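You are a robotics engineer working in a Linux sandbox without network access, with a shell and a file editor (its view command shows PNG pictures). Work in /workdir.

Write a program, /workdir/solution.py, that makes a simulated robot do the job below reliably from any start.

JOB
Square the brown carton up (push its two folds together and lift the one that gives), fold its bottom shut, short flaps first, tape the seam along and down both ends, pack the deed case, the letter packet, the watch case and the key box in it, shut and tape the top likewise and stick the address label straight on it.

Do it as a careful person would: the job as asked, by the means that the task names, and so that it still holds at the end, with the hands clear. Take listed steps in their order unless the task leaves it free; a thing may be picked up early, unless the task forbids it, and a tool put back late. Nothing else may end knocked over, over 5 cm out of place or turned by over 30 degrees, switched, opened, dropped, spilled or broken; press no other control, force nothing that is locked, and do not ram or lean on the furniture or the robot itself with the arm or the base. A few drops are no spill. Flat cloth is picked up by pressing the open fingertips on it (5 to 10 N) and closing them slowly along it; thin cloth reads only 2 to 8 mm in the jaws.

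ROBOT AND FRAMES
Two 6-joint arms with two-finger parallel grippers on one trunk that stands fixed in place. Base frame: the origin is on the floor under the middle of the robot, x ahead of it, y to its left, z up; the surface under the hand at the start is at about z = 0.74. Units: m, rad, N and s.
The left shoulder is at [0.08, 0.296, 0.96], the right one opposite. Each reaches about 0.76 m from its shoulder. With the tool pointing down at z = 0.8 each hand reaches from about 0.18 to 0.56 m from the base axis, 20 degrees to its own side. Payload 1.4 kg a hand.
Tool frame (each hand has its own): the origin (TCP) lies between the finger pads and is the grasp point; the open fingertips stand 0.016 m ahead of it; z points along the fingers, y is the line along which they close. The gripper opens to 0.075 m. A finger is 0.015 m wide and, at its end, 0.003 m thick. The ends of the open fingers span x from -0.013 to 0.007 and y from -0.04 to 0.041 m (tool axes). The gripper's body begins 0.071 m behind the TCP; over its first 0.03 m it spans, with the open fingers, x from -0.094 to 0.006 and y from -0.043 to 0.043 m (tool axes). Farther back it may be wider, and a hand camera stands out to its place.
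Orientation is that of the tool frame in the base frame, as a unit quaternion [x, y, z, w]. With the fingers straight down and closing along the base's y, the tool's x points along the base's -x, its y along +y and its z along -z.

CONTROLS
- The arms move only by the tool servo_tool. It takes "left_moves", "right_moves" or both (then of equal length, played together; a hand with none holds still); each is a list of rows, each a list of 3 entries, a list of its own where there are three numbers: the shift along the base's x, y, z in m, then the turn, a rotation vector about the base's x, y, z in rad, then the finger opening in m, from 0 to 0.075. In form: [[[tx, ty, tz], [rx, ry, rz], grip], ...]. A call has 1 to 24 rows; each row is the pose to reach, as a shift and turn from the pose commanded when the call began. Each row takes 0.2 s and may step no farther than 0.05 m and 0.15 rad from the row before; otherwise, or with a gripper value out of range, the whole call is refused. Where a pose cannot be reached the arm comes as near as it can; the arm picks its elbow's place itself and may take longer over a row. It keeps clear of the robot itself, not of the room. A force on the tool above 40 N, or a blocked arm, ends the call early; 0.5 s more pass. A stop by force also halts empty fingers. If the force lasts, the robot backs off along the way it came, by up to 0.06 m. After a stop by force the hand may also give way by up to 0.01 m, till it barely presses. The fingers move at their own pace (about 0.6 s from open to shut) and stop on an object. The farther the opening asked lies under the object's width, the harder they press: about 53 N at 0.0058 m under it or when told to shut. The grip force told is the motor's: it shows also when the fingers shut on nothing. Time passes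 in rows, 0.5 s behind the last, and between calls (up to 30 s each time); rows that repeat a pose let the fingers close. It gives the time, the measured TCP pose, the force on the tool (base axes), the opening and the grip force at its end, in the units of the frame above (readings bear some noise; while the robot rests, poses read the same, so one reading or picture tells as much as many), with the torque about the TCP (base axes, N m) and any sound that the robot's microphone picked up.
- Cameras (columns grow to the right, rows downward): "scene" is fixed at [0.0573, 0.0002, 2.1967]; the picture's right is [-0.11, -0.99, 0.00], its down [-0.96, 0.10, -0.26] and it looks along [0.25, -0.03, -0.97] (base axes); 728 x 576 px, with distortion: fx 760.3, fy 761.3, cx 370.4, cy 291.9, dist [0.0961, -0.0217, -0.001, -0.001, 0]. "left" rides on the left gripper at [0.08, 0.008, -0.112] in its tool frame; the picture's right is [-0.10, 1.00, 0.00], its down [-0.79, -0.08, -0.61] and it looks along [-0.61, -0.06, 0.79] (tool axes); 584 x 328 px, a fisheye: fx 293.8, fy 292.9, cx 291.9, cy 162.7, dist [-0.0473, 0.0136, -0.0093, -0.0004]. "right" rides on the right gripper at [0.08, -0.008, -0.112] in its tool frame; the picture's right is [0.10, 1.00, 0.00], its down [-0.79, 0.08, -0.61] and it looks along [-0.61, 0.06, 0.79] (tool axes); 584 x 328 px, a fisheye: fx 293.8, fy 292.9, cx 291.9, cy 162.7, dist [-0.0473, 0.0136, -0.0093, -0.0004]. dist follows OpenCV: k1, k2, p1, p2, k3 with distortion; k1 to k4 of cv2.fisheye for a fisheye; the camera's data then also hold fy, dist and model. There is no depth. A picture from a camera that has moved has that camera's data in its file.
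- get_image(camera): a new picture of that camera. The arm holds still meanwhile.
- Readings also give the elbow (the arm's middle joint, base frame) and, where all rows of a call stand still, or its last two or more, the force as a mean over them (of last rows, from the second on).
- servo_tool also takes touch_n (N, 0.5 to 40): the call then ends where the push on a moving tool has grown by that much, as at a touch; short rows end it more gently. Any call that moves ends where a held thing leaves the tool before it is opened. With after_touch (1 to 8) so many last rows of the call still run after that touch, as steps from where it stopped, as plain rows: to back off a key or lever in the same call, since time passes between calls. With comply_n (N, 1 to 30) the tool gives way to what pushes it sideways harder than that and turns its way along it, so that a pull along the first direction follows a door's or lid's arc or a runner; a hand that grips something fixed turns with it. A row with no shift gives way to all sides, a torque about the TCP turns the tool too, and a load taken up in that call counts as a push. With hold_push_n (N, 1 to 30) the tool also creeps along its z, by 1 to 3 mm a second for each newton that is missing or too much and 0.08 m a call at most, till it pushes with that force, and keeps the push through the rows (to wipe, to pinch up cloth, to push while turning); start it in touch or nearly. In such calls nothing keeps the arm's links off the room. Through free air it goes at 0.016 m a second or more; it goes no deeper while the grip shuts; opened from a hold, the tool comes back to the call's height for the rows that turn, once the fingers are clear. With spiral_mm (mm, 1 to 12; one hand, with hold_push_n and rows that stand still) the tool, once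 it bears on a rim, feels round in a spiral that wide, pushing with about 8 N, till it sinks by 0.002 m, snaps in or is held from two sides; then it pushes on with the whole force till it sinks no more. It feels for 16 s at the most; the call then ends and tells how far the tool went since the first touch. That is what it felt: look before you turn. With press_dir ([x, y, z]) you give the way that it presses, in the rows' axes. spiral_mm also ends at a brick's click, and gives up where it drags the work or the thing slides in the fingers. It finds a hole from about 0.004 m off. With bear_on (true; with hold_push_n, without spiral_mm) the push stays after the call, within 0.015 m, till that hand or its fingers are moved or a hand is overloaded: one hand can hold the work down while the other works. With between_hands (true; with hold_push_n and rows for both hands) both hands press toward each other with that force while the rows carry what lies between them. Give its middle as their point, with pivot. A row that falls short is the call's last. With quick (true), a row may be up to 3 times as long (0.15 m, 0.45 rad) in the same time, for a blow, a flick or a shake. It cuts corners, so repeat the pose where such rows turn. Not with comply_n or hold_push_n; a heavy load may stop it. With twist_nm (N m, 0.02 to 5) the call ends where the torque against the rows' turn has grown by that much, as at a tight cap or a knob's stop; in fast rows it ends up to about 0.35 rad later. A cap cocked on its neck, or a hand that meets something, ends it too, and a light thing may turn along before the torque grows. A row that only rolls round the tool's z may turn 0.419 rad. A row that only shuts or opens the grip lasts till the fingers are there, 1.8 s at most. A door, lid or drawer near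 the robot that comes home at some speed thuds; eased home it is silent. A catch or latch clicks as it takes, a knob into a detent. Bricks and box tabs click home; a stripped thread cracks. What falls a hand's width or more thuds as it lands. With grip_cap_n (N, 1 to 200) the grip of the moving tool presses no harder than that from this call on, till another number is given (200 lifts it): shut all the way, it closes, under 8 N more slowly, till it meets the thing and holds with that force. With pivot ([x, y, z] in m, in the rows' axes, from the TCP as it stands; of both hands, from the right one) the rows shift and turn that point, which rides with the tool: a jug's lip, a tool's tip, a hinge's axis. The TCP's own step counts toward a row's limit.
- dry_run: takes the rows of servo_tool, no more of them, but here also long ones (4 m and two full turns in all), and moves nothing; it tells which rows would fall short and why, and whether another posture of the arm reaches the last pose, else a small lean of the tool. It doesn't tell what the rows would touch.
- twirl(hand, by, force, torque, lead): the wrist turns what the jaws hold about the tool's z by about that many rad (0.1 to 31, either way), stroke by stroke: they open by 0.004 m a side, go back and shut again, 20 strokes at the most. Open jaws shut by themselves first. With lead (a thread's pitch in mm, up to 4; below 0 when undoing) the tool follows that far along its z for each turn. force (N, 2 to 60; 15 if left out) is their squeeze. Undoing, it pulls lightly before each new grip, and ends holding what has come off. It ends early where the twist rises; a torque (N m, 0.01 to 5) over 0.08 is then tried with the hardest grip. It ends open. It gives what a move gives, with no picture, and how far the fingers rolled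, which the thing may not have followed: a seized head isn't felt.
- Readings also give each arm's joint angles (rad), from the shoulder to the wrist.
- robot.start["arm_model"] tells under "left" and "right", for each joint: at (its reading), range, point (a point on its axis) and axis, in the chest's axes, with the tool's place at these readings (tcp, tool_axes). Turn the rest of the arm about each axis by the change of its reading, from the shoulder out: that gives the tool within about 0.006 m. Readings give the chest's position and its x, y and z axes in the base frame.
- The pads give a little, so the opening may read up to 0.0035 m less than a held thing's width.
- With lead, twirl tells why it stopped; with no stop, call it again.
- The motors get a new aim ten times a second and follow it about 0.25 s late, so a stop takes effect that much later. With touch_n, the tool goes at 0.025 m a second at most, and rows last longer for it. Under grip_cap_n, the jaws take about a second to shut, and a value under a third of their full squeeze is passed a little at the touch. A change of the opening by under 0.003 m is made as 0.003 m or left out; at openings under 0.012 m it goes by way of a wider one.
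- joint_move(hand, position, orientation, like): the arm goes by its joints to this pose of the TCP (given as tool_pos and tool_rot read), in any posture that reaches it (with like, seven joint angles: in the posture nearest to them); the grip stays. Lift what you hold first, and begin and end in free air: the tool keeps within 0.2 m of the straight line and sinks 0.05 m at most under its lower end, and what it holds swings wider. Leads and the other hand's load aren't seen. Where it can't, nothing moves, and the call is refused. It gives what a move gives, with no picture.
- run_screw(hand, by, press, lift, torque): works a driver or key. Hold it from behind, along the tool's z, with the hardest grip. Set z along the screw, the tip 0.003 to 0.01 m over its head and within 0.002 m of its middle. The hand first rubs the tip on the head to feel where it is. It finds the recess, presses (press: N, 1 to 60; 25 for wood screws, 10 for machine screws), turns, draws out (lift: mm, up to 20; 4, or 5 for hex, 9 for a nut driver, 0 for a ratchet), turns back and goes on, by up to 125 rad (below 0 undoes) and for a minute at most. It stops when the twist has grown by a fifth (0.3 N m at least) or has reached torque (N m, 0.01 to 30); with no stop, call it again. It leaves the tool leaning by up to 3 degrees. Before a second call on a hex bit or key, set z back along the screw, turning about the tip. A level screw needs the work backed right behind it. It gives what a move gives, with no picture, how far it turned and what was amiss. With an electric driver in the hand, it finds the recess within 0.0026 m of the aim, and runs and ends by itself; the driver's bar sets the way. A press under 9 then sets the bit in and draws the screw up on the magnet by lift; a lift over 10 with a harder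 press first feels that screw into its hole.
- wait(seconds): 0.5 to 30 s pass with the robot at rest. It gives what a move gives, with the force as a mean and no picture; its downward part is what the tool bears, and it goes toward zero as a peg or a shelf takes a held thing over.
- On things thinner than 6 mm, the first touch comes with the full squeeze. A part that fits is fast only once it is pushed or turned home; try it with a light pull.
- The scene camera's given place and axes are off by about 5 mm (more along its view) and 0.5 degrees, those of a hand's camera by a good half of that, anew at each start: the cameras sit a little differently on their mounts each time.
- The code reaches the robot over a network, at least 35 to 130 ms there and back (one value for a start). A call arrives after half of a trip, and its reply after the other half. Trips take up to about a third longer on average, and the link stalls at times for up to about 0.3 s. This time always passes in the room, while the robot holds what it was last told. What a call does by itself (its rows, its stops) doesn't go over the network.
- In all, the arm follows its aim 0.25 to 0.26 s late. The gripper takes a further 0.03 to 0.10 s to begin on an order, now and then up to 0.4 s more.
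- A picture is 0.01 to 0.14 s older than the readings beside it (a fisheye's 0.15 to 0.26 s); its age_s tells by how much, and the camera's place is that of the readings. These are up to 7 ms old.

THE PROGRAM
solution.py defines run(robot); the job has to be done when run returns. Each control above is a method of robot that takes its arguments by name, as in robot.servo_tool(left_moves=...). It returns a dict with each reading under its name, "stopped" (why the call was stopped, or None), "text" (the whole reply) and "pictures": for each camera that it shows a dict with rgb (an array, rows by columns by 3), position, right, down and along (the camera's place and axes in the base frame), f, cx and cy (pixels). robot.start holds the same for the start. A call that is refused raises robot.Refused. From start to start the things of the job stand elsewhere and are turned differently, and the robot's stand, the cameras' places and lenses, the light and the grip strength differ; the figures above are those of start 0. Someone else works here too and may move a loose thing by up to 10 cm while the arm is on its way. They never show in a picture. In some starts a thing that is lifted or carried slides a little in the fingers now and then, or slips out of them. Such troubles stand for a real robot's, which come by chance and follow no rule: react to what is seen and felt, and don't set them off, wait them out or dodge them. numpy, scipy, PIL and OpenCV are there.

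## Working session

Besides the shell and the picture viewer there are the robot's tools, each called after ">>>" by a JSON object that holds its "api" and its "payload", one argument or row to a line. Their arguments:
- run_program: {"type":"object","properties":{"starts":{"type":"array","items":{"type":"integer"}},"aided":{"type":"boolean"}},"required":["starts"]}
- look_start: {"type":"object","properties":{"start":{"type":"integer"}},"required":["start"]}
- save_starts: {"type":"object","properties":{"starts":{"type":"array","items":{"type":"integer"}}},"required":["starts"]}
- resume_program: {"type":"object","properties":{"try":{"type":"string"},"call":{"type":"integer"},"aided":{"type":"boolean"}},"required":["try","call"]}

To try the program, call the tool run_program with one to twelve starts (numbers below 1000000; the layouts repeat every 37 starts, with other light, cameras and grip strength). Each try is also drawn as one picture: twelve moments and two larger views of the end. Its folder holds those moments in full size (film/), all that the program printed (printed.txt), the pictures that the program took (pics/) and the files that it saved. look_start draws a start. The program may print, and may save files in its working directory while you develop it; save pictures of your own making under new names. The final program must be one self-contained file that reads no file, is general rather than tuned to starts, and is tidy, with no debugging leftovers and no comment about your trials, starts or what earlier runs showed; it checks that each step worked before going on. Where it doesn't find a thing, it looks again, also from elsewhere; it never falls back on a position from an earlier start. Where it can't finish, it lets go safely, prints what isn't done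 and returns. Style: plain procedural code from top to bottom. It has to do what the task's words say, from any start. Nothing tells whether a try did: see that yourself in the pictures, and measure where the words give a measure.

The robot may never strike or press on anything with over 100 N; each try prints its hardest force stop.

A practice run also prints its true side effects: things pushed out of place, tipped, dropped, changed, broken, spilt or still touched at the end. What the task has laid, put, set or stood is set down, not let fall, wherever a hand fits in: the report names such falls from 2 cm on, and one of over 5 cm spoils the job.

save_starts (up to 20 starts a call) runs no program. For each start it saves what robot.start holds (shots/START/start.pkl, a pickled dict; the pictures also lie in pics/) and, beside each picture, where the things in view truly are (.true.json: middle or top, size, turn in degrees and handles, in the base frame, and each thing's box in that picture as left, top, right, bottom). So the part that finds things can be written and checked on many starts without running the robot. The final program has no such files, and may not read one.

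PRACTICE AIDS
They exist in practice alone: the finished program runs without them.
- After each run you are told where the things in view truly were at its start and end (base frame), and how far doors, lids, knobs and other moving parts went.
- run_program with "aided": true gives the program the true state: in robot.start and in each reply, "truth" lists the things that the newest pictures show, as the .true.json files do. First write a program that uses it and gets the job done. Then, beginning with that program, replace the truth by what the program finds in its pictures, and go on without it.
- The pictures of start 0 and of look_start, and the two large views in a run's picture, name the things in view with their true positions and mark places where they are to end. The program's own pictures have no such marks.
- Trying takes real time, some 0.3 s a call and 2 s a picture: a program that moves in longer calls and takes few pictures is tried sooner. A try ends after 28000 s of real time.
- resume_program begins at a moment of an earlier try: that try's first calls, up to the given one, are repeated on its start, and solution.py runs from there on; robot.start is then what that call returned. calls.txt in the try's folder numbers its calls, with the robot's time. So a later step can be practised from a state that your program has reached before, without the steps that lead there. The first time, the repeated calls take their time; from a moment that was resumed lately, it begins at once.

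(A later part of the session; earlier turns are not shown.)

```bash
cd /workdir && cat dev/src/e_carton.py dev/src/f_flaps.py
```

```text
# ---------------------------------------------------------------- squaring and turning the carton

HALF = np.array([0.051, 0.123, 0.083])
SLACK = 0.75
ONE_END_SHUT, BOTH_ENDS_SHUT = 0.1836, 0.1052


def folds_held(spot, force, angle=0.035, lean=0.7, gap=0.0, above=0.0):
    """Both hands' shut fingers in the folds, when the end walls have risen by an angle."""
    middle, axes = placed(np.zeros(3), spot), yawed(spot[2])
    wall = np.array([0, -np.cos(angle), np.sin(angle)])
    points = {"left": [0, 0.12 + gap, 0.0025 + above], "right": 0.161 * wall + [0, -0.118 - gap, 0.0025 + above]}
    pushes = {"left": [0, -force * np.cos(angle) - np.sin(angle), 0 if above else -1.5],
              "right": -force * wall + Y * np.sin(angle)}
    leans = {"left": -0.25, "right": lean}
    return {hand: tip_pose(middle + axes @ points[hand], axes @ rot(leans[hand] * X) @ DOWN, axes @ pushes[hand]) for hand in HANDS}


def raise_walls(risen):
    """Pushes the lying carton's folds together and lifts the right one till the end walls stand upright."""
    spot = spot_of("carton")
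    set_opening(HANDS, 0)
    travel(folds_held(spot, 0, risen, gap=0.014, above=0.05))
    expect_carton()
    move(together([folds_held(spot, 0, risen, gap=0.014, above=0.01), folds_held(spot, 0, risen, gap=0.012)]), 0.008)
    move(together([folds_held(spot, 0, risen, gap=0.004)]), 0.004)
    if risen < 0.2:
        play(together([folds_held(spot, force) for force in np.linspace(2, 16, 6)]
                      + [folds_held(spot, 16, angle) for angle in np.linspace(0.035, 0.2, 5)]))
    play(together([folds_held(spot, np.interp(angle + 2 * risen, [0.27, 0.67], [14, 6]), angle)
                   for angle in np.linspace(max(0.2, risen), np.pi / 2, 16)]))
    move({"left": [folds_held(spot, 0, gap=0.02, above=above)["left"] for above in (0.003, 0.06)]}, 0.015)
    if (find_carton(lying, angles=(0.1, 0.6, np.pi / 2)) or 0) < 1.4:
        raise Trouble("the carton's walls have not risen")


def rearing(start, end, up, depth=0.035):
    """The left jaws on the back wall's bottom flap, while the carton sags and rears up on its far end from spot to spot."""
    share = np.interp(up, [0.5, np.pi / 2], [0, 1])
    wall = yawed(np.interp(up, [0, 0.5], [0, SLACK - np.pi / 2])) @ X
    foot = (1 - share) * placed(0.131 * X, start) + share * placed(-0.083 * wall, end) + 0.02 * np.sin(np.pi * share ** 2) * Z
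    carton, flap = (yawed(start[2] + share * (end[2] - start[2])) @ rot([0, a - np.pi / 2, 0]) for a in (up, max(up, 0.6)))
    edge = foot + carton @ (0.16 * wall + [0.003, 0, 0.262])
    return on_flap("left", (edge - flap @ [0.08, 0, 0.08], flap), X, tilt=0.7, reach=0.08 - depth, aside=0.015 - 0.6 * start[1])


def stand_up():
    """Takes the carton by a flap, while the right hand still holds its walls up, and stands it bottom up."""
    start, end = spot_of("carton"), np.array([0.4, -0.03, 0.6])
    set_opening(["left"], 0.06)
    travel({"left": rearing(start, end, 0, -0.025)})
    move({"left": [rearing(start, end, 0)]}, 0.015)
    set_opening(["left"], 0.02)
    move({"right": [folds_held(start, 0, 1.5 - 4 * gap, 0.7 - 2 * gap, gap, 0.6 * gap)["right"] for gap in (0.005, 0.05, 0.12)],
          "left": [rearing(start, end, up) for up in (0.03, 0.2, 0.45)]}, 0.02, jaws={"left": 0})
    pinch(["left"])
    move({"left": [rearing(start, end, up) for up in np.linspace(0.6, np.pi / 2, 10)]}, 0.015, 0.08)
    set_opening(["left"], 0.05)
    move({"left": [shifted(rearing(start, end, np.pi / 2, -0.03), 0.04 * Y)]})
    note("carton", end, tube(0.262, SLACK))


def locate_slack_carton():
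    """Finds the upright carton that is not yet square, and tells the angle between its walls."""
    return locate_carton(lambda angle: tube(0.262, angle), (0.6, 1.0))


def dragging(hand, start, end, point, tilt):
    """Poses in which the fingertips press on a point of a thing and draw it from one spot to another."""
    middle, way = placed(point, (start + end) / 2), placed(point, end) - placed(point, start)
    heading = np.arctan2(middle[1] - 0.3 * SIDE[hand], middle[0] - 0.06) - (start[2] + end[2]) / 2

    def at(spot, above, push=(0, 0, 0)):
        tip = placed(point + (above + 0.007 * np.sin(tilt)) * Z, spot)
        return tip_pose(tip, yawed(spot[2] + heading) @ rot([0, -tilt, 0]) @ DOWN, push)

    pull = 2 * way / (np.linalg.norm(way) + 0.01) - 6 * Z
    return ([at(start, 0.05), at(start, 0.004), at(start, 0, -6 * Z)] + [at(spot, 0, pull) for spot in np.linspace(start, end, 4)]
            + [at(end, 0, -6 * Z), at(end, 0.004), at(end, 0.05)])


def drag(ways):
    set_opening(ways, 0.03)
    travel({hand: way[0] for hand, way in ways.items()})
    move(ways, 0.012, 0.08)


def slide_flat(goal):
    """Draws the lying carton to a spot, and tells by what angle its end walls have risen."""
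    points = {"left": np.array([-0.04, 0.06, 0.007]), "right": np.array([-0.04, -0.17, 0.01])}
    for _ in range(4):
        park()
        risen, start = find_lying_carton(look("scene")), spot_of("carton")
        if apart(start, goal) < 0.017:
            return risen
        drag({hand: max((dragging(hand, start, goal, points[hand], tilt) for tilt in (0, 0.3, 0.55)),
                        key=lambda way: min(0.02, room(hand, way, 0.03))) for hand in HANDS})
    raise Trouble("the flat carton did not slide")


def open_carton():
    raise_walls(slide_flat(STATE["opening spot"]))
    stand_up()
    locate_slack_carton()


def fingertip_way(hand, frames, half, stance):
    """A hand's poses as it comes to a wall, bears on it through some frames (middle, axes) and leaves it."""
    s, (lean, tilt, roll) = SIDE[hand], stance
    tool = rot([0, -tilt, 0]) @ rot([-s * lean, 0, 0]) @ DOWN @ yawed(-s * roll)

    def at(frame, force, gap=0.0, above=0.0):
        out = s * frame[1][:, 1]
        return tip_pose(frame[0] + out * (half + 0.003 + gap) + above * Z, frame[1] @ tool, -force * out)

    first, last = frames[0], frames[-1]
    return ([at(first, 0, 0.03, 0.04), at(first, 0, 0.015), at(first, 0), at(first, 3)] + [at(frame, 7) for frame in frames]
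            + [at(last, 0), at(last, 0, 0.015), at(last, 0, 0.03, 0.04)])


def fingertip_ways(frames, half):
    """The roomiest ways for both hands' shut fingers to take the carton by two opposite walls through some frames."""
    stances = list(itertools.product((0.55, 0.8), (0.1, 0.5, 0.85, 1.2), (-0.5, 0.1))) + [(0.8, t, 0.8) for t in (0.1, 0.5, 0.85, 1.2)]
    ways = {hand: [fingertip_way(hand, frames, half, stance) for stance in stances] for hand in HANDS}
    rooms = {hand: [room(hand, way[::2] + way[-1:], 0) for way in ways[hand]] for hand in HANDS}
    return {hand: ways[hand][np.argmax(rooms[hand])] for hand in HANDS}, min(map(max, rooms.values()))


def carry_carton(frames, half, end, body):
    ways, _ = fingertip_ways(frames, half)
    set_opening(HANDS, 0)
    travel({hand: ways[hand][0] for hand in HANDS})
    expect_carton()
    move(ways, 0.01, 0.07)
    note("carton", end, body)
    locate_carton(body)


def tipping(start, end, heights, toward):
    """Frames for a quarter turn of the carton away from the robot. Its middle has these heights before and after,
    and it is held so far toward the robot that its own weight turns it too."""
    def at(share, above):
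        spot, angle = start + (end - start) * share, share * np.pi / 2
        up = heights[0] * np.cos(angle) + (heights[1] + toward) * np.sin(angle) + above
        return placed(np.array([-toward * np.cos(angle), 0, up]), spot), yawed(spot[2]) @ rot([0, 0.85 * angle, 0])

    return [at(0, 0)] + [at(share, 0.025) for share in np.linspace(0, 1, 7)] + [at(1, 0)]


def turning(start, end, height):
    """Frames for sliding the upright carton from one spot to another, and half its size between the hands."""
    quarters = round((start[2] + end[2]) / np.pi)
    return ([(placed(height * Z, spot), yawed(spot[2] - quarters * np.pi / 2)) for spot in np.linspace(start, end, 7)],
            HALF[1 + quarters % 2])


def turn_to(goal, height):
    """Slides and turns the shut carton to a spot, stroke by stroke."""
    locate_carton(tube(height))
    for _ in range(7):
        start = spot_of("carton")
        rest = goal[2] - start[2]
        if abs(rest) < 0.1 and np.linalg.norm(goal[:2] - start[:2]) < 0.02:
            return
        stroke = 1.05 - wrap(np.sign(rest) * start[2] + 0.25, np.pi / 2)
        end = goal if abs(rest) < stroke else np.array([STATE["turning x"], goal[1], start[2] + np.sign(rest) * stroke])
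        carry_carton(*turning(start, end, height - 0.025), end, tube(height))
    raise Trouble("the carton did not turn")


def tape_on_end(x, z):
    """Whether the right hand's camera sees tape at this place of the end wall on its side."""
    middle, axes = top_of(z)
    target = middle + axes @ [x, -HALF[1], 0]
    view = look_from("right", [target + [back, -0.16, up] for up in (0.13, 0.18, 0.23) for back in (0, -0.05, -0.1)], target)
    return bool(view) and share_of(view, "tape", target, axes @ rot([np.pi / 2, 0, 0]), 0.012) > 0.5


def tip_once(before, after, heights, toward, tape):
    """Gives the carton a quarter turn, from one body to another, after which its tape has to show at a place."""
    locate_carton(before)
    start = spot_of("carton")
    start[2] = wrap(start[2], np.pi)
    carry_carton(tipping(start, STATE["work spot"], heights, toward), HALF[1], STATE["work spot"], after)
    if not tape_on_end(*tape):
        raise Trouble("the carton did not tip over")


def turn_over():
    upright, on_its_side = tube(ONE_END_SHUT), standing([ONE_END_SHUT, 0.246, 0.166]) - 0.0392 * X
    persist(tip_once, upright, on_its_side, (0.131, 0.083), 0.05, (0.03, 0.083))
    persist(tip_once, on_its_side, upright, (0.083, 0.0526), 0.033, (0, 0.023))


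# ---------------------------------------------------------------- folding the flaps
# A rim is (middle, axes) of the carton's upper opening: x across it, away from the robot, y along it, z up.
# A flap is named by the direction in which its wall faces.

CARD = 0.0032


def on_flap(hand, rim, side, fold=0.0, lean=0.0, tilt=0.3, opening=CARD, force=0.0, reach=0.05, aside=0.015):
    """The outer finger's tip on the outer face of a flap that is folded in by an angle. The tool leans
    outward across the hinge, and is tilted along it toward its camera's side."""
    camera = -X if side[1] else SIDE[hand] * Y
    along, face = Z * np.cos(fold) - side * np.sin(fold), side * np.cos(fold) + Z * np.sin(fold)
    point = side * [0.08, 0.12, 0] - 0.004 * abs(side[1]) * Z + aside * camera + reach * along + CARD * face
    leaning = rot(lean * np.cross(Z, side))
    axes = leaning @ axes_from(-Z * np.cos(tilt) - camera * np.sin(tilt), camera)
    return tip_pose(rim[0] + rim[1] @ (point - leaning @ side * opening / 2), rim[1] @ axes, rim[1] @ face * -force)


def astride_short_flaps(rim, angle, **options):
    """Both hands astride the short flaps, when the end walls stand at an angle to the long walls."""
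    axes = rim[1] @ yawed(angle - np.pi / 2)
    return {hand: on_flap(hand, (rim[0] + 0.12 * s * (rim[1] - axes)[:, 1], axes), s * Y, **options)
            for hand, s in SIDE.items()}


def on_far_flap(rim, fold, reach, aside, tilt=1.3, force=0.0):
    """The right jaws round the far long flap, from its end, bearing down on the short flap beside it."""
    return shifted(on_flap("right", rim, X, fold, -fold, tilt, CARD, 0, reach, aside), 0, -force * Z)


def against_long_flap(hand, rim, fold, force=0.0, gap=0.0, aside=0.02, lean=0.1, opening=0.0):
    """A fingertip's side on a long flap: the left hand's on the near one, the right hand's on the far one."""
    side = -SIDE[hand] * X
    pose = on_flap(hand, rim, side, fold, lean, 1.0, -opening, force, 0.059, aside)
    return shifted(pose, rim[1] @ side * (gap + 0.005 * np.cos(fold)), pose[2])


def astride_seam(rim, along, push, above=0.0, near=-0.025, opening=0.05, lean=0.0):
    """The left fingertips on the shut flaps, one on either side of the seam."""
    leaning = rot([0, -lean, 0])
    return tip_pose(rim[0] + rim[1] @ ([near, along, above + 0.002] + leaning @ X * opening / 2),
                    rim[1] @ leaning @ axes_from(-Z * 0.54 - Y * 0.84, Y), rim[1] @ push)


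def braced(hand, poses):
    """One hand's poses, while the other hand stays and pushes back as hard."""
    other = other_hand(hand)
    stay = shifted(ARM[other]["aim"], 0, *ARM[other]["aim"][2:])
    return {hand: poses, other: [shifted(stay, 0, stay[2] * Z - pose[2] * [1, 1, 0]) for pose in poses]}


def fold_short_flap(hand, rim, end, aside):
    """Bends the pinched flap in, lets go of it and pushes it on with the outer finger."""
    side = SIDE[hand] * Y
    play({hand: [on_flap(hand, rim, side, fold, -fold) for fold in np.linspace(0, 0.3, 4)]})
    play(braced(hand, [on_flap(hand, rim, side, 0.3 + 0.45 * t, 0.3 * t - 0.3, 0.3 - 0.13 * t, 0.014 + 0.026 * t, 5, 0.05 + 0.015 * t)
                       for t in np.linspace(0, 1, 8)]), {hand: 0.04})
    play(braced(hand, [on_flap(hand, rim, side, fold, np.interp(fold, [0.75, 1.57, 2], [0, 0.2, 0]),
                               np.interp(fold, [0.75, 1.1], [0.17, 0.1]), 0.04, 4.5,
                               np.interp(fold, [1.5, 2.3], [0.065, 0.045]), np.interp(fold, [0.75, 1.6], [0.015, aside]))
                       for fold in np.arange(0.75, end + 0.01, 0.1)]))


def fold_short_flaps(rim):
    """The right flap is creased far enough to stay down; the far long flap then comes over both and traps them."""
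    fold_short_flap("right", rim, 2.35, 0.015)
    play(braced("right", [on_flap("right", rim, -Y, fold, 0.2, 0.1, 0.04, 0, 0.06) for fold in np.linspace(2.35, 0.5, 8)]))
    move({"right": [on_flap("right", rim, -Y, 0, 0.3, 0.3, 0.04, reach=0.1),
                    shifted(on_flap("right", rim, -Y, 0, 0.5, 0.3, 0.04, reach=0.08), -0.08 * Y)]})
    travel({"right": on_far_flap(rim, 0, 0.055, 0.145, 1.15)})
    move({"right": [on_far_flap(rim, 0, 0.05, 0.065), on_far_flap(rim, 0, 0.01, 0.065, force=3)]}, 0.012)
    pinch(["right"])
    fold_short_flap("left", rim, 1.65, 0.05)
    play({"right": [on_far_flap(rim, fold, 0.01, 0.065, force=3) for fold in np.linspace(0, 0.75, 9)]})
    move({"left": [on_flap("left", rim, Y, 1.2, 0.3, 0.1, 0.04, 0, 0.065, 0.05),
                   shifted(on_flap("left", rim, Y, 0, 0.5, 0.2, 0.04, reach=0.07, aside=0.04), 0.08 * Y)]})


def fold_long_flaps(rim):
    """Ends with the left hand holding both down."""
    set_opening(["left"], 0)
    travel({"left": against_long_flap("left", rim, 0, gap=0.04)})
    move({"left": [against_long_flap("left", rim, 0)]}, 0.01)
    play(braced("left", [against_long_flap("left", rim, 1.57 * t, 7, lean=0.1 + 0.2 * t, opening=OPEN * t)
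                         for t in np.linspace(0, 1, 16)]), {"left": OPEN})
    play({"right": [on_far_flap(rim, fold, 0.02, 0.07) for fold in np.linspace(0.7, 0.25, 5)]}, {"right": 0.02})
    move({"right": [on_far_flap(rim, 0.25, 0.05, 0.08, 1.2), on_far_flap(rim, 0.25, 0.055, 0.15, 1.15)]}, 0.015)
    move({"right": [against_long_flap("right", rim, 0, gap=0.02, aside=0.15, lean=-0.1)]}, jaws={"right": 0})
    move({"right": [against_long_flap("right", rim, 0, gap=0.02, aside=0.035, lean=0), against_long_flap("right", rim, 0.2)]}, 0.02)
    play(braced("right", [against_long_flap("right", rim, fold, 7) for fold in np.linspace(0.2, 1.57, 15)]))
    play({"left": [against_long_flap("left", rim, 1.57, 7, lean=0.3 - 0.4 * min(1, 2 * t), opening=OPEN - 0.055 * t)
                   for t in np.linspace(0, 1, 7)]}, {"left": 0.02})
    move({"left": [astride_seam(rim, 0.03, -7 * Z, 0.001, -0.038, 0.02, 0.3)]}, 0.01)
    play({"left": [astride_seam(rim, 0.04, -7 * Z, 0.001, 0.013 * t - 0.038, 0.02 + 0.03 * t, 0.3)
                   for t in np.linspace(0, 1, 6)]}, {"left": 0.05})
    move({"left": [astride_seam(rim, 0.04, -10 * Z)]}, 0.01, 0.06)
    move({"right": [shifted(ARM["right"]["aim"], by) for by in (0.01 * Z, 0.05 * Z - 0.08 * Y)],
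          "left": [astride_seam(rim, 0.04, -13 * Z)]}, 0.01)
    move({"left": [astride_seam(rim, 0.1, -13 * Z)]}, 0.008)


def pinch(hands):
    set_opening(hands, 0)
    if not all(0.0012 < opening_of(hand) < 0.008 for hand in hands):
        raise Trouble("a flap is not between the fingers")


def take_short_flaps(height, angle):
    rim = top_of(height)
    set_opening(HANDS, 0.05)
    travel(astride_short_flaps(rim, angle, reach=0.1, tilt=0.5))
    expect_carton()
    move(together([astride_short_flaps(rim, angle)]), 0.015)
    pinch(HANDS)


def bring_square(height, angle):
    """Takes the carton by its short flaps to the work spot, and its walls a little past square and back."""
    take_short_flaps(height, angle)
    start, end = spot_of("carton"), STATE["work spot"]
    stages = [*np.linspace([*start[:2], wrap(start[2], np.pi), angle], [*end, 1.57 + 0.25 * (1.57 - angle)], 6),
              [*end, 1.57 + 0.08 * (1.57 - angle)]]
    move(together([astride_short_flaps((placed(height * Z, stage), yawed(stage[2])), stage[3]) for stage in stages]), 0.01, 0.06)
    note("carton", end, tube(height + 0.08))


def square_up():
    persist(open_carton)
    persist(lambda: bring_square(0.182, locate_slack_carton()))


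def shut(height):
    """Folds the flaps of the carton that is held by the short ones, and keeps the left hand on them."""
    rim = top_of(height - CARD / 2)
    fold_short_flaps(rim)
    fold_long_flaps(rim)
    locate_carton(tube(height), free=["right"])


def shut_top():
    persist(lambda: bring_square(BOTH_ENDS_SHUT - CARD / 2, locate_carton(tube(ONE_END_SHUT))))
    shut(BOTH_ENDS_SHUT)
```

```bash
cd /workdir && cat dev/src/g_tape.py dev/src/h_goods.py
```

```text
# ---------------------------------------------------------------- the tape gun
# Its axes as it lies on the table: x from the handle to the nose, z up; the origin is under its middle.

ROLLER = np.array([0.142, -0.049, 0.034])
RING = np.array([(0.033 + 0.034 * np.cos(a), 0.009 + 0.034 * np.sin(a), 0.057) for a in np.arange(36) * np.pi / 18])
GUN_BALLS = np.array([(x, -0.017, 0.029, 0.019) for x in (-0.14, -0.11, -0.08)]
                     + [(0.033 + 0.03 * np.cos(a), 0.007 + 0.03 * np.sin(a), 0.031, 0.03) for a in np.arange(6) * 1.047]
                     + [(0.095, -0.03, 0.031, 0.028), (0.128, -0.036, 0.031, 0.028)])


def gun_grip(flipped, slant, along):
    """The tool's pose on the handle, in the gun's axes."""
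    return np.array([along, -0.017, 0.029]), rot([0, -slant, 0]) @ yawed(np.pi * flipped) @ DOWN


TAPING_GRIP = (1, 0.2, -0.038)
CARRYING_GRIPS = [gun_grip(0, slant, -0.045) for slant in (0, 0.2, 0.4)]


def on_gun(place, axes, grip, push=(0, 0, 0)):
    return place + axes @ grip[0], axes @ grip[1], np.asarray(push, float)


def at_gun(spot, grip, above=0.0):
    return on_gun(placed(above * Z, spot), yawed(spot[2]), grip)


def carry_gun(grip):
    """Tells the right arm what it holds."""
    def seen(points):
        return (points - grip[0]) @ grip[1]

    STATE["gun's grip"] = grip
    ARM["right"].update({"weight": [(seen(np.array([0.022, 0.004, 0.032])), -4.5 * Z)], "point": seen(ROLLER),
                         "held balls": np.column_stack([seen(GUN_BALLS[:, :3]), GUN_BALLS[:, 3]])})


def gun_poses(spot, grip):
    """From where the hand's camera sees the lying gun, down to the grip."""
    pose = at_gun(spot, grip)
    return [shifted(pose, 0.12 * Z + 0.035 * (pose[1] + yawed(spot[2])) @ X), shifted(pose, 0.07 * Z), pose]


def take_gun(grip):
    """Picks the gun up."""
    set_opening(["right"], 0.06)
    travel({"right": gun_poses(spot_of("gun"), grip)[0]})
    expect("right", "gun")
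    poses = gun_poses(spot_of("gun"), grip)
    move({"right": poses[1:]}, 0.02)
    set_opening(["right"], 0)
    if abs(opening_of("right") - 0.021) > 0.005:
        raise Trouble("the gun's handle is not between the fingers")
    STATE["gun's last spot"] = THINGS.pop("gun")["spot"]
    STATE.setdefault("gun's home", STATE["gun's last spot"])
    carry_gun(grip)
    move({"right": [shifted(poses[2], 0.1 * Z)]}, 0.02)


def put_gun(spot):
    grip = STATE["gun's grip"]
    travel({"right": at_gun(spot, grip, 0.1)})
    move({"right": [at_gun(spot, grip, 0.012)]}, 0.02)
    move({"right": [at_gun(spot, grip)]}, 0.004)
    carry_nothing("right")
    play({"right": [at_gun(spot, grip)]})
    set_opening(["right"], 0.06)
    move({"right": [at_gun(spot, grip, 0.1)]})
    note_gun(spot)


def grip_as_seen():
    """How the gun truly lies in the grip for taping, by the dark ring on its roll."""
    pause()
    _, slant, along = TAPING_GRIP
    view, tool = look("right"), true_pose("right")

    def model(numbers):
        place, axes = gun_grip(1, *numbers[:2])
        return [(camera_pose(view), tool[0] + (RING + numbers[2] * Y - place) @ axes @ tool[1].T)]

    red, _, light = cv2.split(view["colour"])
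    ring = (cv2.morphologyEx(light, cv2.MORPH_BLACKHAT, np.ones((7, 7))) > 0.45) & (cv2.blur(red, (9, 9)) > 0.4)
    rays = view["rays"][ring & near(view, view["rays"], model([slant, along, 0])[0][1].mean(0), 0.055)]
    if len(rays) < 200:
        raise Trouble("the gun's roll does not show in the hand")
    numbers, misses, _ = fit_outlines([(view, rays)], model, [slant, along, 0], [0.2, 0.02, 0.005], (30, 16, 8, 4, 2))
    STATE["fit"] = numbers, (abs(misses[0]) < 2.5).mean(), len(rays)
    if (abs(misses[0]) < 2.5).mean() < 0.5 or abs(numbers[0] - slant) > 0.15:
        raise Trouble("the gun lies askew in the hand")
    return gun_grip(1, *numbers[:2])


def rolling(rim, grip, along, above, lean, push=(0, 0, 0), across=0.0):
    """The tool pose that has the roller's middle at a place over the seam, the handle leaning to the left."""
    axes = rim[1] @ rot([-lean, 0, 0]) @ np.column_stack([-Z, -Y, -X])
    return on_gun(rim[0] + rim[1] @ [across, along, above] - axes @ ROLLER, axes, grip, rim[1] @ push)


def strip_poses(top, grip):
    """The gun's poses for a strip: up the right end wall, over the edge, to the seam's middle and to its end."""
    places = [(-0.165, -0.045, 0, 0 * Y), (-0.135, -0.052, 0, 0 * Y), (-0.135, -0.052, 0, 3 * Y), (-0.135, -0.052, 0, 5.5 * Y),
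              (-0.135, -0.012, 0, 5.5 * Y), (-0.135, -0.006, 0, 2.5 * Y), (-0.137, 0.004, 0, 0 * Y), (-0.135, 0.024, 0.1, 0 * Z),
              (-0.108, 0.024, 0.1, 0 * Z), (-0.108, 0.012, 0.1, -2 * Z), (-0.108, 0.012, 0.1, Y - 8 * Z),
              (0.025, 0.012, 0.1, Y - 8 * Z), (0.113, 0.012, 0.1, Y - 8 * Z), (0.112, 0.03, 0.1, 0 * Z), (0.0, 0.06, 0, 0 * Z)]
    return [rolling(top, grip, *place) for place in places]


def lay_strip(top, grip):
    """Lays a strip up the right end wall and along the seam, the left hand holding the flaps down till the tape does."""
    poses = strip_poses(top, grip)
    STATE["tape heard"] = False
    move({"right": poses[:12], "left": [astride_seam(top, 0.1, -18 * Z - pose[2] @ top[1] * Y) for pose in poses[:12]]}, 0.006)
    if not STATE["tape heard"]:
        move({"right": poses[-1:]}, 0.015)
        raise Trouble("no tape came off the roll")
    move({"left": [astride_seam(top, 0.1, 0 * Z, 0.015), astride_seam(top, 0.15, 0 * Z, 0.04)]}, 0.015)
    STATE["seam held"] = False
    park(["left"])
    move({"right": poses[12:13]}, 0.006)
    move({"right": poses[13:]}, 0.015)


def gun_room(spot, grip, ignore=("gun",)):
    return room("right", gun_poses(spot, grip), 0.06, ignore)


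def lay_gun_down():
    """Puts the gun back where it was taken from, if it is in the hand."""
    if ARM["right"]["weight"]:
        put_gun(STATE["gun's last spot"])


def move_gun(end, free=HANDS):
    for _ in range(3):
        lay_gun_down()
        locate("gun", free)
        if apart(spot_of("gun"), end) < 0.025:
            return
        take_gun(max(CARRYING_GRIPS, key=lambda grip: min(0.025, gun_room(spot_of("gun"), grip), gun_room(end, grip))))
        put_gun(end)
    raise Trouble("the gun does not lie where it was put")


def hold_seam(height):
    locate_carton(tube(height))
    top = top_of(height)
    set_opening(["left"], 0.05)
    travel({"left": astride_seam(top, 0.15, 0 * Z, 0.04)})
    expect_carton()
    move({"left": [astride_seam(top, 0.1, 0 * Z, 0.01), astride_seam(top, 0.1, -10 * Z)]}, 0.01)
    STATE["seam held"] = True


def tape_once(height):
    """Lays one strip, puts the gun down and looks whether the strip is on the seam and on the end wall."""
    lay_gun_down()
    if not STATE["seam held"]:
        hold_seam(height)
    top, grip = top_of(height), gun_grip(*TAPING_GRIP)
    locate("gun", ["right"])
    if gun_room(spot_of("gun"), grip) < 0.005:
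        move_gun(STATE["gun's stand"], ["right"])
    take_gun(grip)
    travel({"right": shifted(strip_poses(top, grip)[0], -0.015 * Y)})
    grip = grip_as_seen()
    carry_gun(grip)
    lay_strip(top, grip)
    put_gun(STATE["gun's last spot"])
    locate_carton(tube(height))
    if not tape_on_end(0, height - 0.025) or share_of(look("scene"), "tape", *top_of(height), (0.008, 0.09)) < 0.6:
        raise Trouble("the tape does not lie as it should")


def tape_seam(height):
    """A strip begins low on one end wall and runs along the seam; the carton is turned about for a second one."""
    STATE["seam held"] = True
    persist(tape_once, height, free=["right"])
    persist(turn_to, STATE["work spot"] + np.pi * Z, height)
    persist(tape_once, height, free=["right"])


# ---------------------------------------------------------------- handling the goods

# Where the goods go: how far from the seam, how high over the table, and how far from its middle each is gripped.
BERTHS = {"deed case": (0.036, 0.008, 0.015), "letter packet": (-0.03, 0.008, 0),
          "watch case": (-0.03, 0.032, 0), "key box": (0.036, 0.044, 0)}


def on_good(name, spot, grip, above=0.0, roll=0.0):
    """The tool's pose on one of the goods; grip is (turned about, tilt along it, shift along it)."""
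    axes = yawed(spot[2] + grip[0])
    point = placed((GOODS[name][0][2] - 0.017 + above) * Z, spot) + axes @ X * grip[2]
    return tip_pose(point, axes @ rot([roll, 0, 0]) @ rot([0, -grip[1], 0]) @ DOWN)


def balls_of(name, spot):
    """Centres and radii of balls that fill a loose thing at a spot."""
    if name == "gun":
        return placed(GUN_BALLS[:, :3], spot), GUN_BALLS[:, 3]
    length, width, height = GOODS[name][0]
    points = [(x * (length - height), y * (width - height), height / 2) for x in np.linspace(-0.5, 0.5, 4) for y in (-0.5, 0.5)]
    return placed(np.array(points), spot), np.full(8, height / 2)


def carry_good(hand, name, grip):
    """Tells the arm what it holds."""
    pose, (centres, radii) = on_good(name, np.zeros(3), grip), balls_of(name, np.zeros(3))
    ARM[hand]["held balls"] = np.column_stack([(centres - pose[0]) @ pose[1], radii])
    ARM[hand]["good"] = name, THINGS.pop(name)["spot"], grip


def packing_poses(hand, name, carton, grip, across, floor):
    """From over the open carton down to a good's place in it."""
    s, turn = SIDE[hand], wrap(carton[2], np.pi)

    def at(x, above, lean):
        place = placed(np.array([x, -s * (0.15 * grip[1] - 0.003 - grip[2]), 0]), [*carton[:2], turn])
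        return on_good(name, [*place[:2], turn - s * np.pi / 2 - grip[0]], grip, above, s * lean)

    lean = 0.12 * np.sign(across)
    return [at(0, 0.205, 0.3), at(across / 3, 0.13, 0.1), at(across, floor + 0.04, lean), at(across, floor + 0.003, lean)]


def picking_poses(name, spot, grip):
    """From where the hand's camera sees one of the goods whole, down to the grip."""
    place, axes, _ = pose = on_good(name, spot, grip)
    return [shifted(pose, axes @ [0.04, 0, -0.08] + 0.03 * Z), shifted(pose, 0.04 * Z), pose]


def take_good(hand, name, grip):
    width = GOODS[name][0][1]
    park([other_hand(hand)])
    set_opening([hand], OPEN)
    travel({hand: picking_poses(name, spot_of(name), grip)[0]})
    expect(hand, name)
    poses = picking_poses(name, spot_of(name), grip)
    move({hand: poses[1:]}, 0.02)
    set_opening([hand], 0, grip_cap_n=20)
    if abs(opening_of(hand) - width) > 0.005:
        raise Trouble("the %s is not between the fingers" % name)
    carry_good(hand, name, grip)
    move({hand: [shifted(poses[2], 0.07 * Z)]}, 0.02)


def put_good(hand, name, poses):
    """Takes one of the goods down through some poses, lets go and comes back up."""
    move({hand: poses[:-1]}, 0.015)
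    move({hand: poses[-1:]}, 0.008)
    set_opening([hand], GOODS[name][0][1] + 0.01, grip_cap_n=200)
    carry_nothing(hand)
    move({hand: poses[::-1]}, 0.015)


def put_on_table(hand, name, spot, grip):
    poses = [on_good(name, spot, grip, above) for above in (0.06, 0.02, 0.001)]
    travel({hand: poses[0]}, 0.7)
    put_good(hand, name, poses)
    note(name, spot, standing(GOODS[name][0]))


def lay_goods_down():
    """Puts goods that are in the hands back where they were taken from."""
    for hand in HANDS:
        if ARM[hand]["good"]:
            put_on_table(hand, *ARM[hand]["good"])


def picking_room(name, spot, hand, grip):
    return room(hand, picking_poses(name, spot, grip), OPEN, [name])


def packing_choice(name, spot):
    """The room, the hand and the grip of the best way from a spot into the carton."""
    across, floor, shift = BERTHS[name]
    choices = [(hand, (turn, 0.2, shift)) for hand in HANDS for turn in (0, np.pi)]
    return max((min(picking_room(name, spot, hand, grip),
                    room(hand, packing_poses(hand, name, STATE["work spot"], grip, across, floor), 0.06, THINGS)), hand, grip)
               for hand, grip in choices)


def clearance(name, spot, boxes):
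    return min(box_gap(*balls_of(name, spot), box) for box in boxes)


def boxes_but(*names):
    return [box for name, thing in THINGS.items() if name not in names for box in thing["boxes"]]


def free_spots(name):
    """Spots, nearest first, where one of the goods would be out of the way and in reach for packing."""
    start, boxes = spot_of(name), boxes_but(name) + STATE["kept free"]
    spots = np.array(list(itertools.product(np.arange(0.24, 0.58, 0.025), np.arange(-0.75, 0.76, 0.025),
                                            start[2] + np.arange(-4, 5) * np.pi / 8)))
    for spot in sorted(spots[within_table(spots) > 0.04], key=lambda spot: apart(spot, start)):
        if (within_table(balls_of(name, spot)[0]).min() > 0.015 and clearance(name, spot, boxes) > 0.03
                and packing_choice(name, spot)[0] > 0.018):
            yield spot


def put_aside(name):
    """Carries one of the goods to a free spot, or draws it there if it cannot be gripped. Tells whether there was a way."""
    lay_goods_down()
    locate(name)
    start, size = spot_of(name), GOODS[name][0]
    grips = itertools.product((0, np.pi), (0.2, 0.45, 0.7), (0, 0.025 - 0.4 * size[0]))
    choices = [(hand, grip) for grip in grips for hand in HANDS if picking_room(name, start, hand, grip) > 0.008]
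    for end in free_spots(name):
        for hand, grip in sorted(choices, key=lambda choice: -min(0.02, picking_room(name, start, *choice))):
            if picking_room(name, end, hand, grip) > 0.012:
                take_good(hand, name, grip)
                put_on_table(hand, name, end, grip)
                return True
    for end in free_spots(name):
        if min(clearance(name, spot, boxes_but(name)) for spot in np.linspace(start, end, 8)[1:]) > 0.008:
            for hand, tilt in itertools.product(HANDS, (0.2, 0.5, 0.8)):
                way = dragging(hand, start, end, size[2] * Z, tilt)
                if room(hand, way, 0.03, [name]) > 0.008:
                    park([other_hand(hand)])
                    drag({hand: way})
                    note(name, end, standing(size))
                    return True
    return False


def in_carton(name):
    """Whether one of the goods shows through the carton's opening."""
    return share_of(look("scene"), GOODS[name][1], *top_of(ONE_END_SHUT), (0.075, 0.115)) > 0.004


def pack_one(name):
    lay_goods_down()
    if name not in THINGS:
        park()
        if in_carton(name):
            return
    locate(name)
    if packing_choice(name, spot_of(name))[0] < 0.008 and put_aside(name):
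        locate(name)
    freedom, hand, grip = packing_choice(name, spot_of(name))
    if freedom < 0:
        raise Trouble("there is no room to take the %s" % name)
    take_good(hand, name, grip)
    locate_carton(tube(ONE_END_SHUT))
    poses = packing_poses(hand, name, spot_of("carton"), grip, *BERTHS[name][:2])
    travel({hand: poses[0]}, 0.7)
    expect_carton()
    put_good(hand, name, poses)


def pack():
    for name in BERTHS:
        persist(pack_one, name, tries=6)
```

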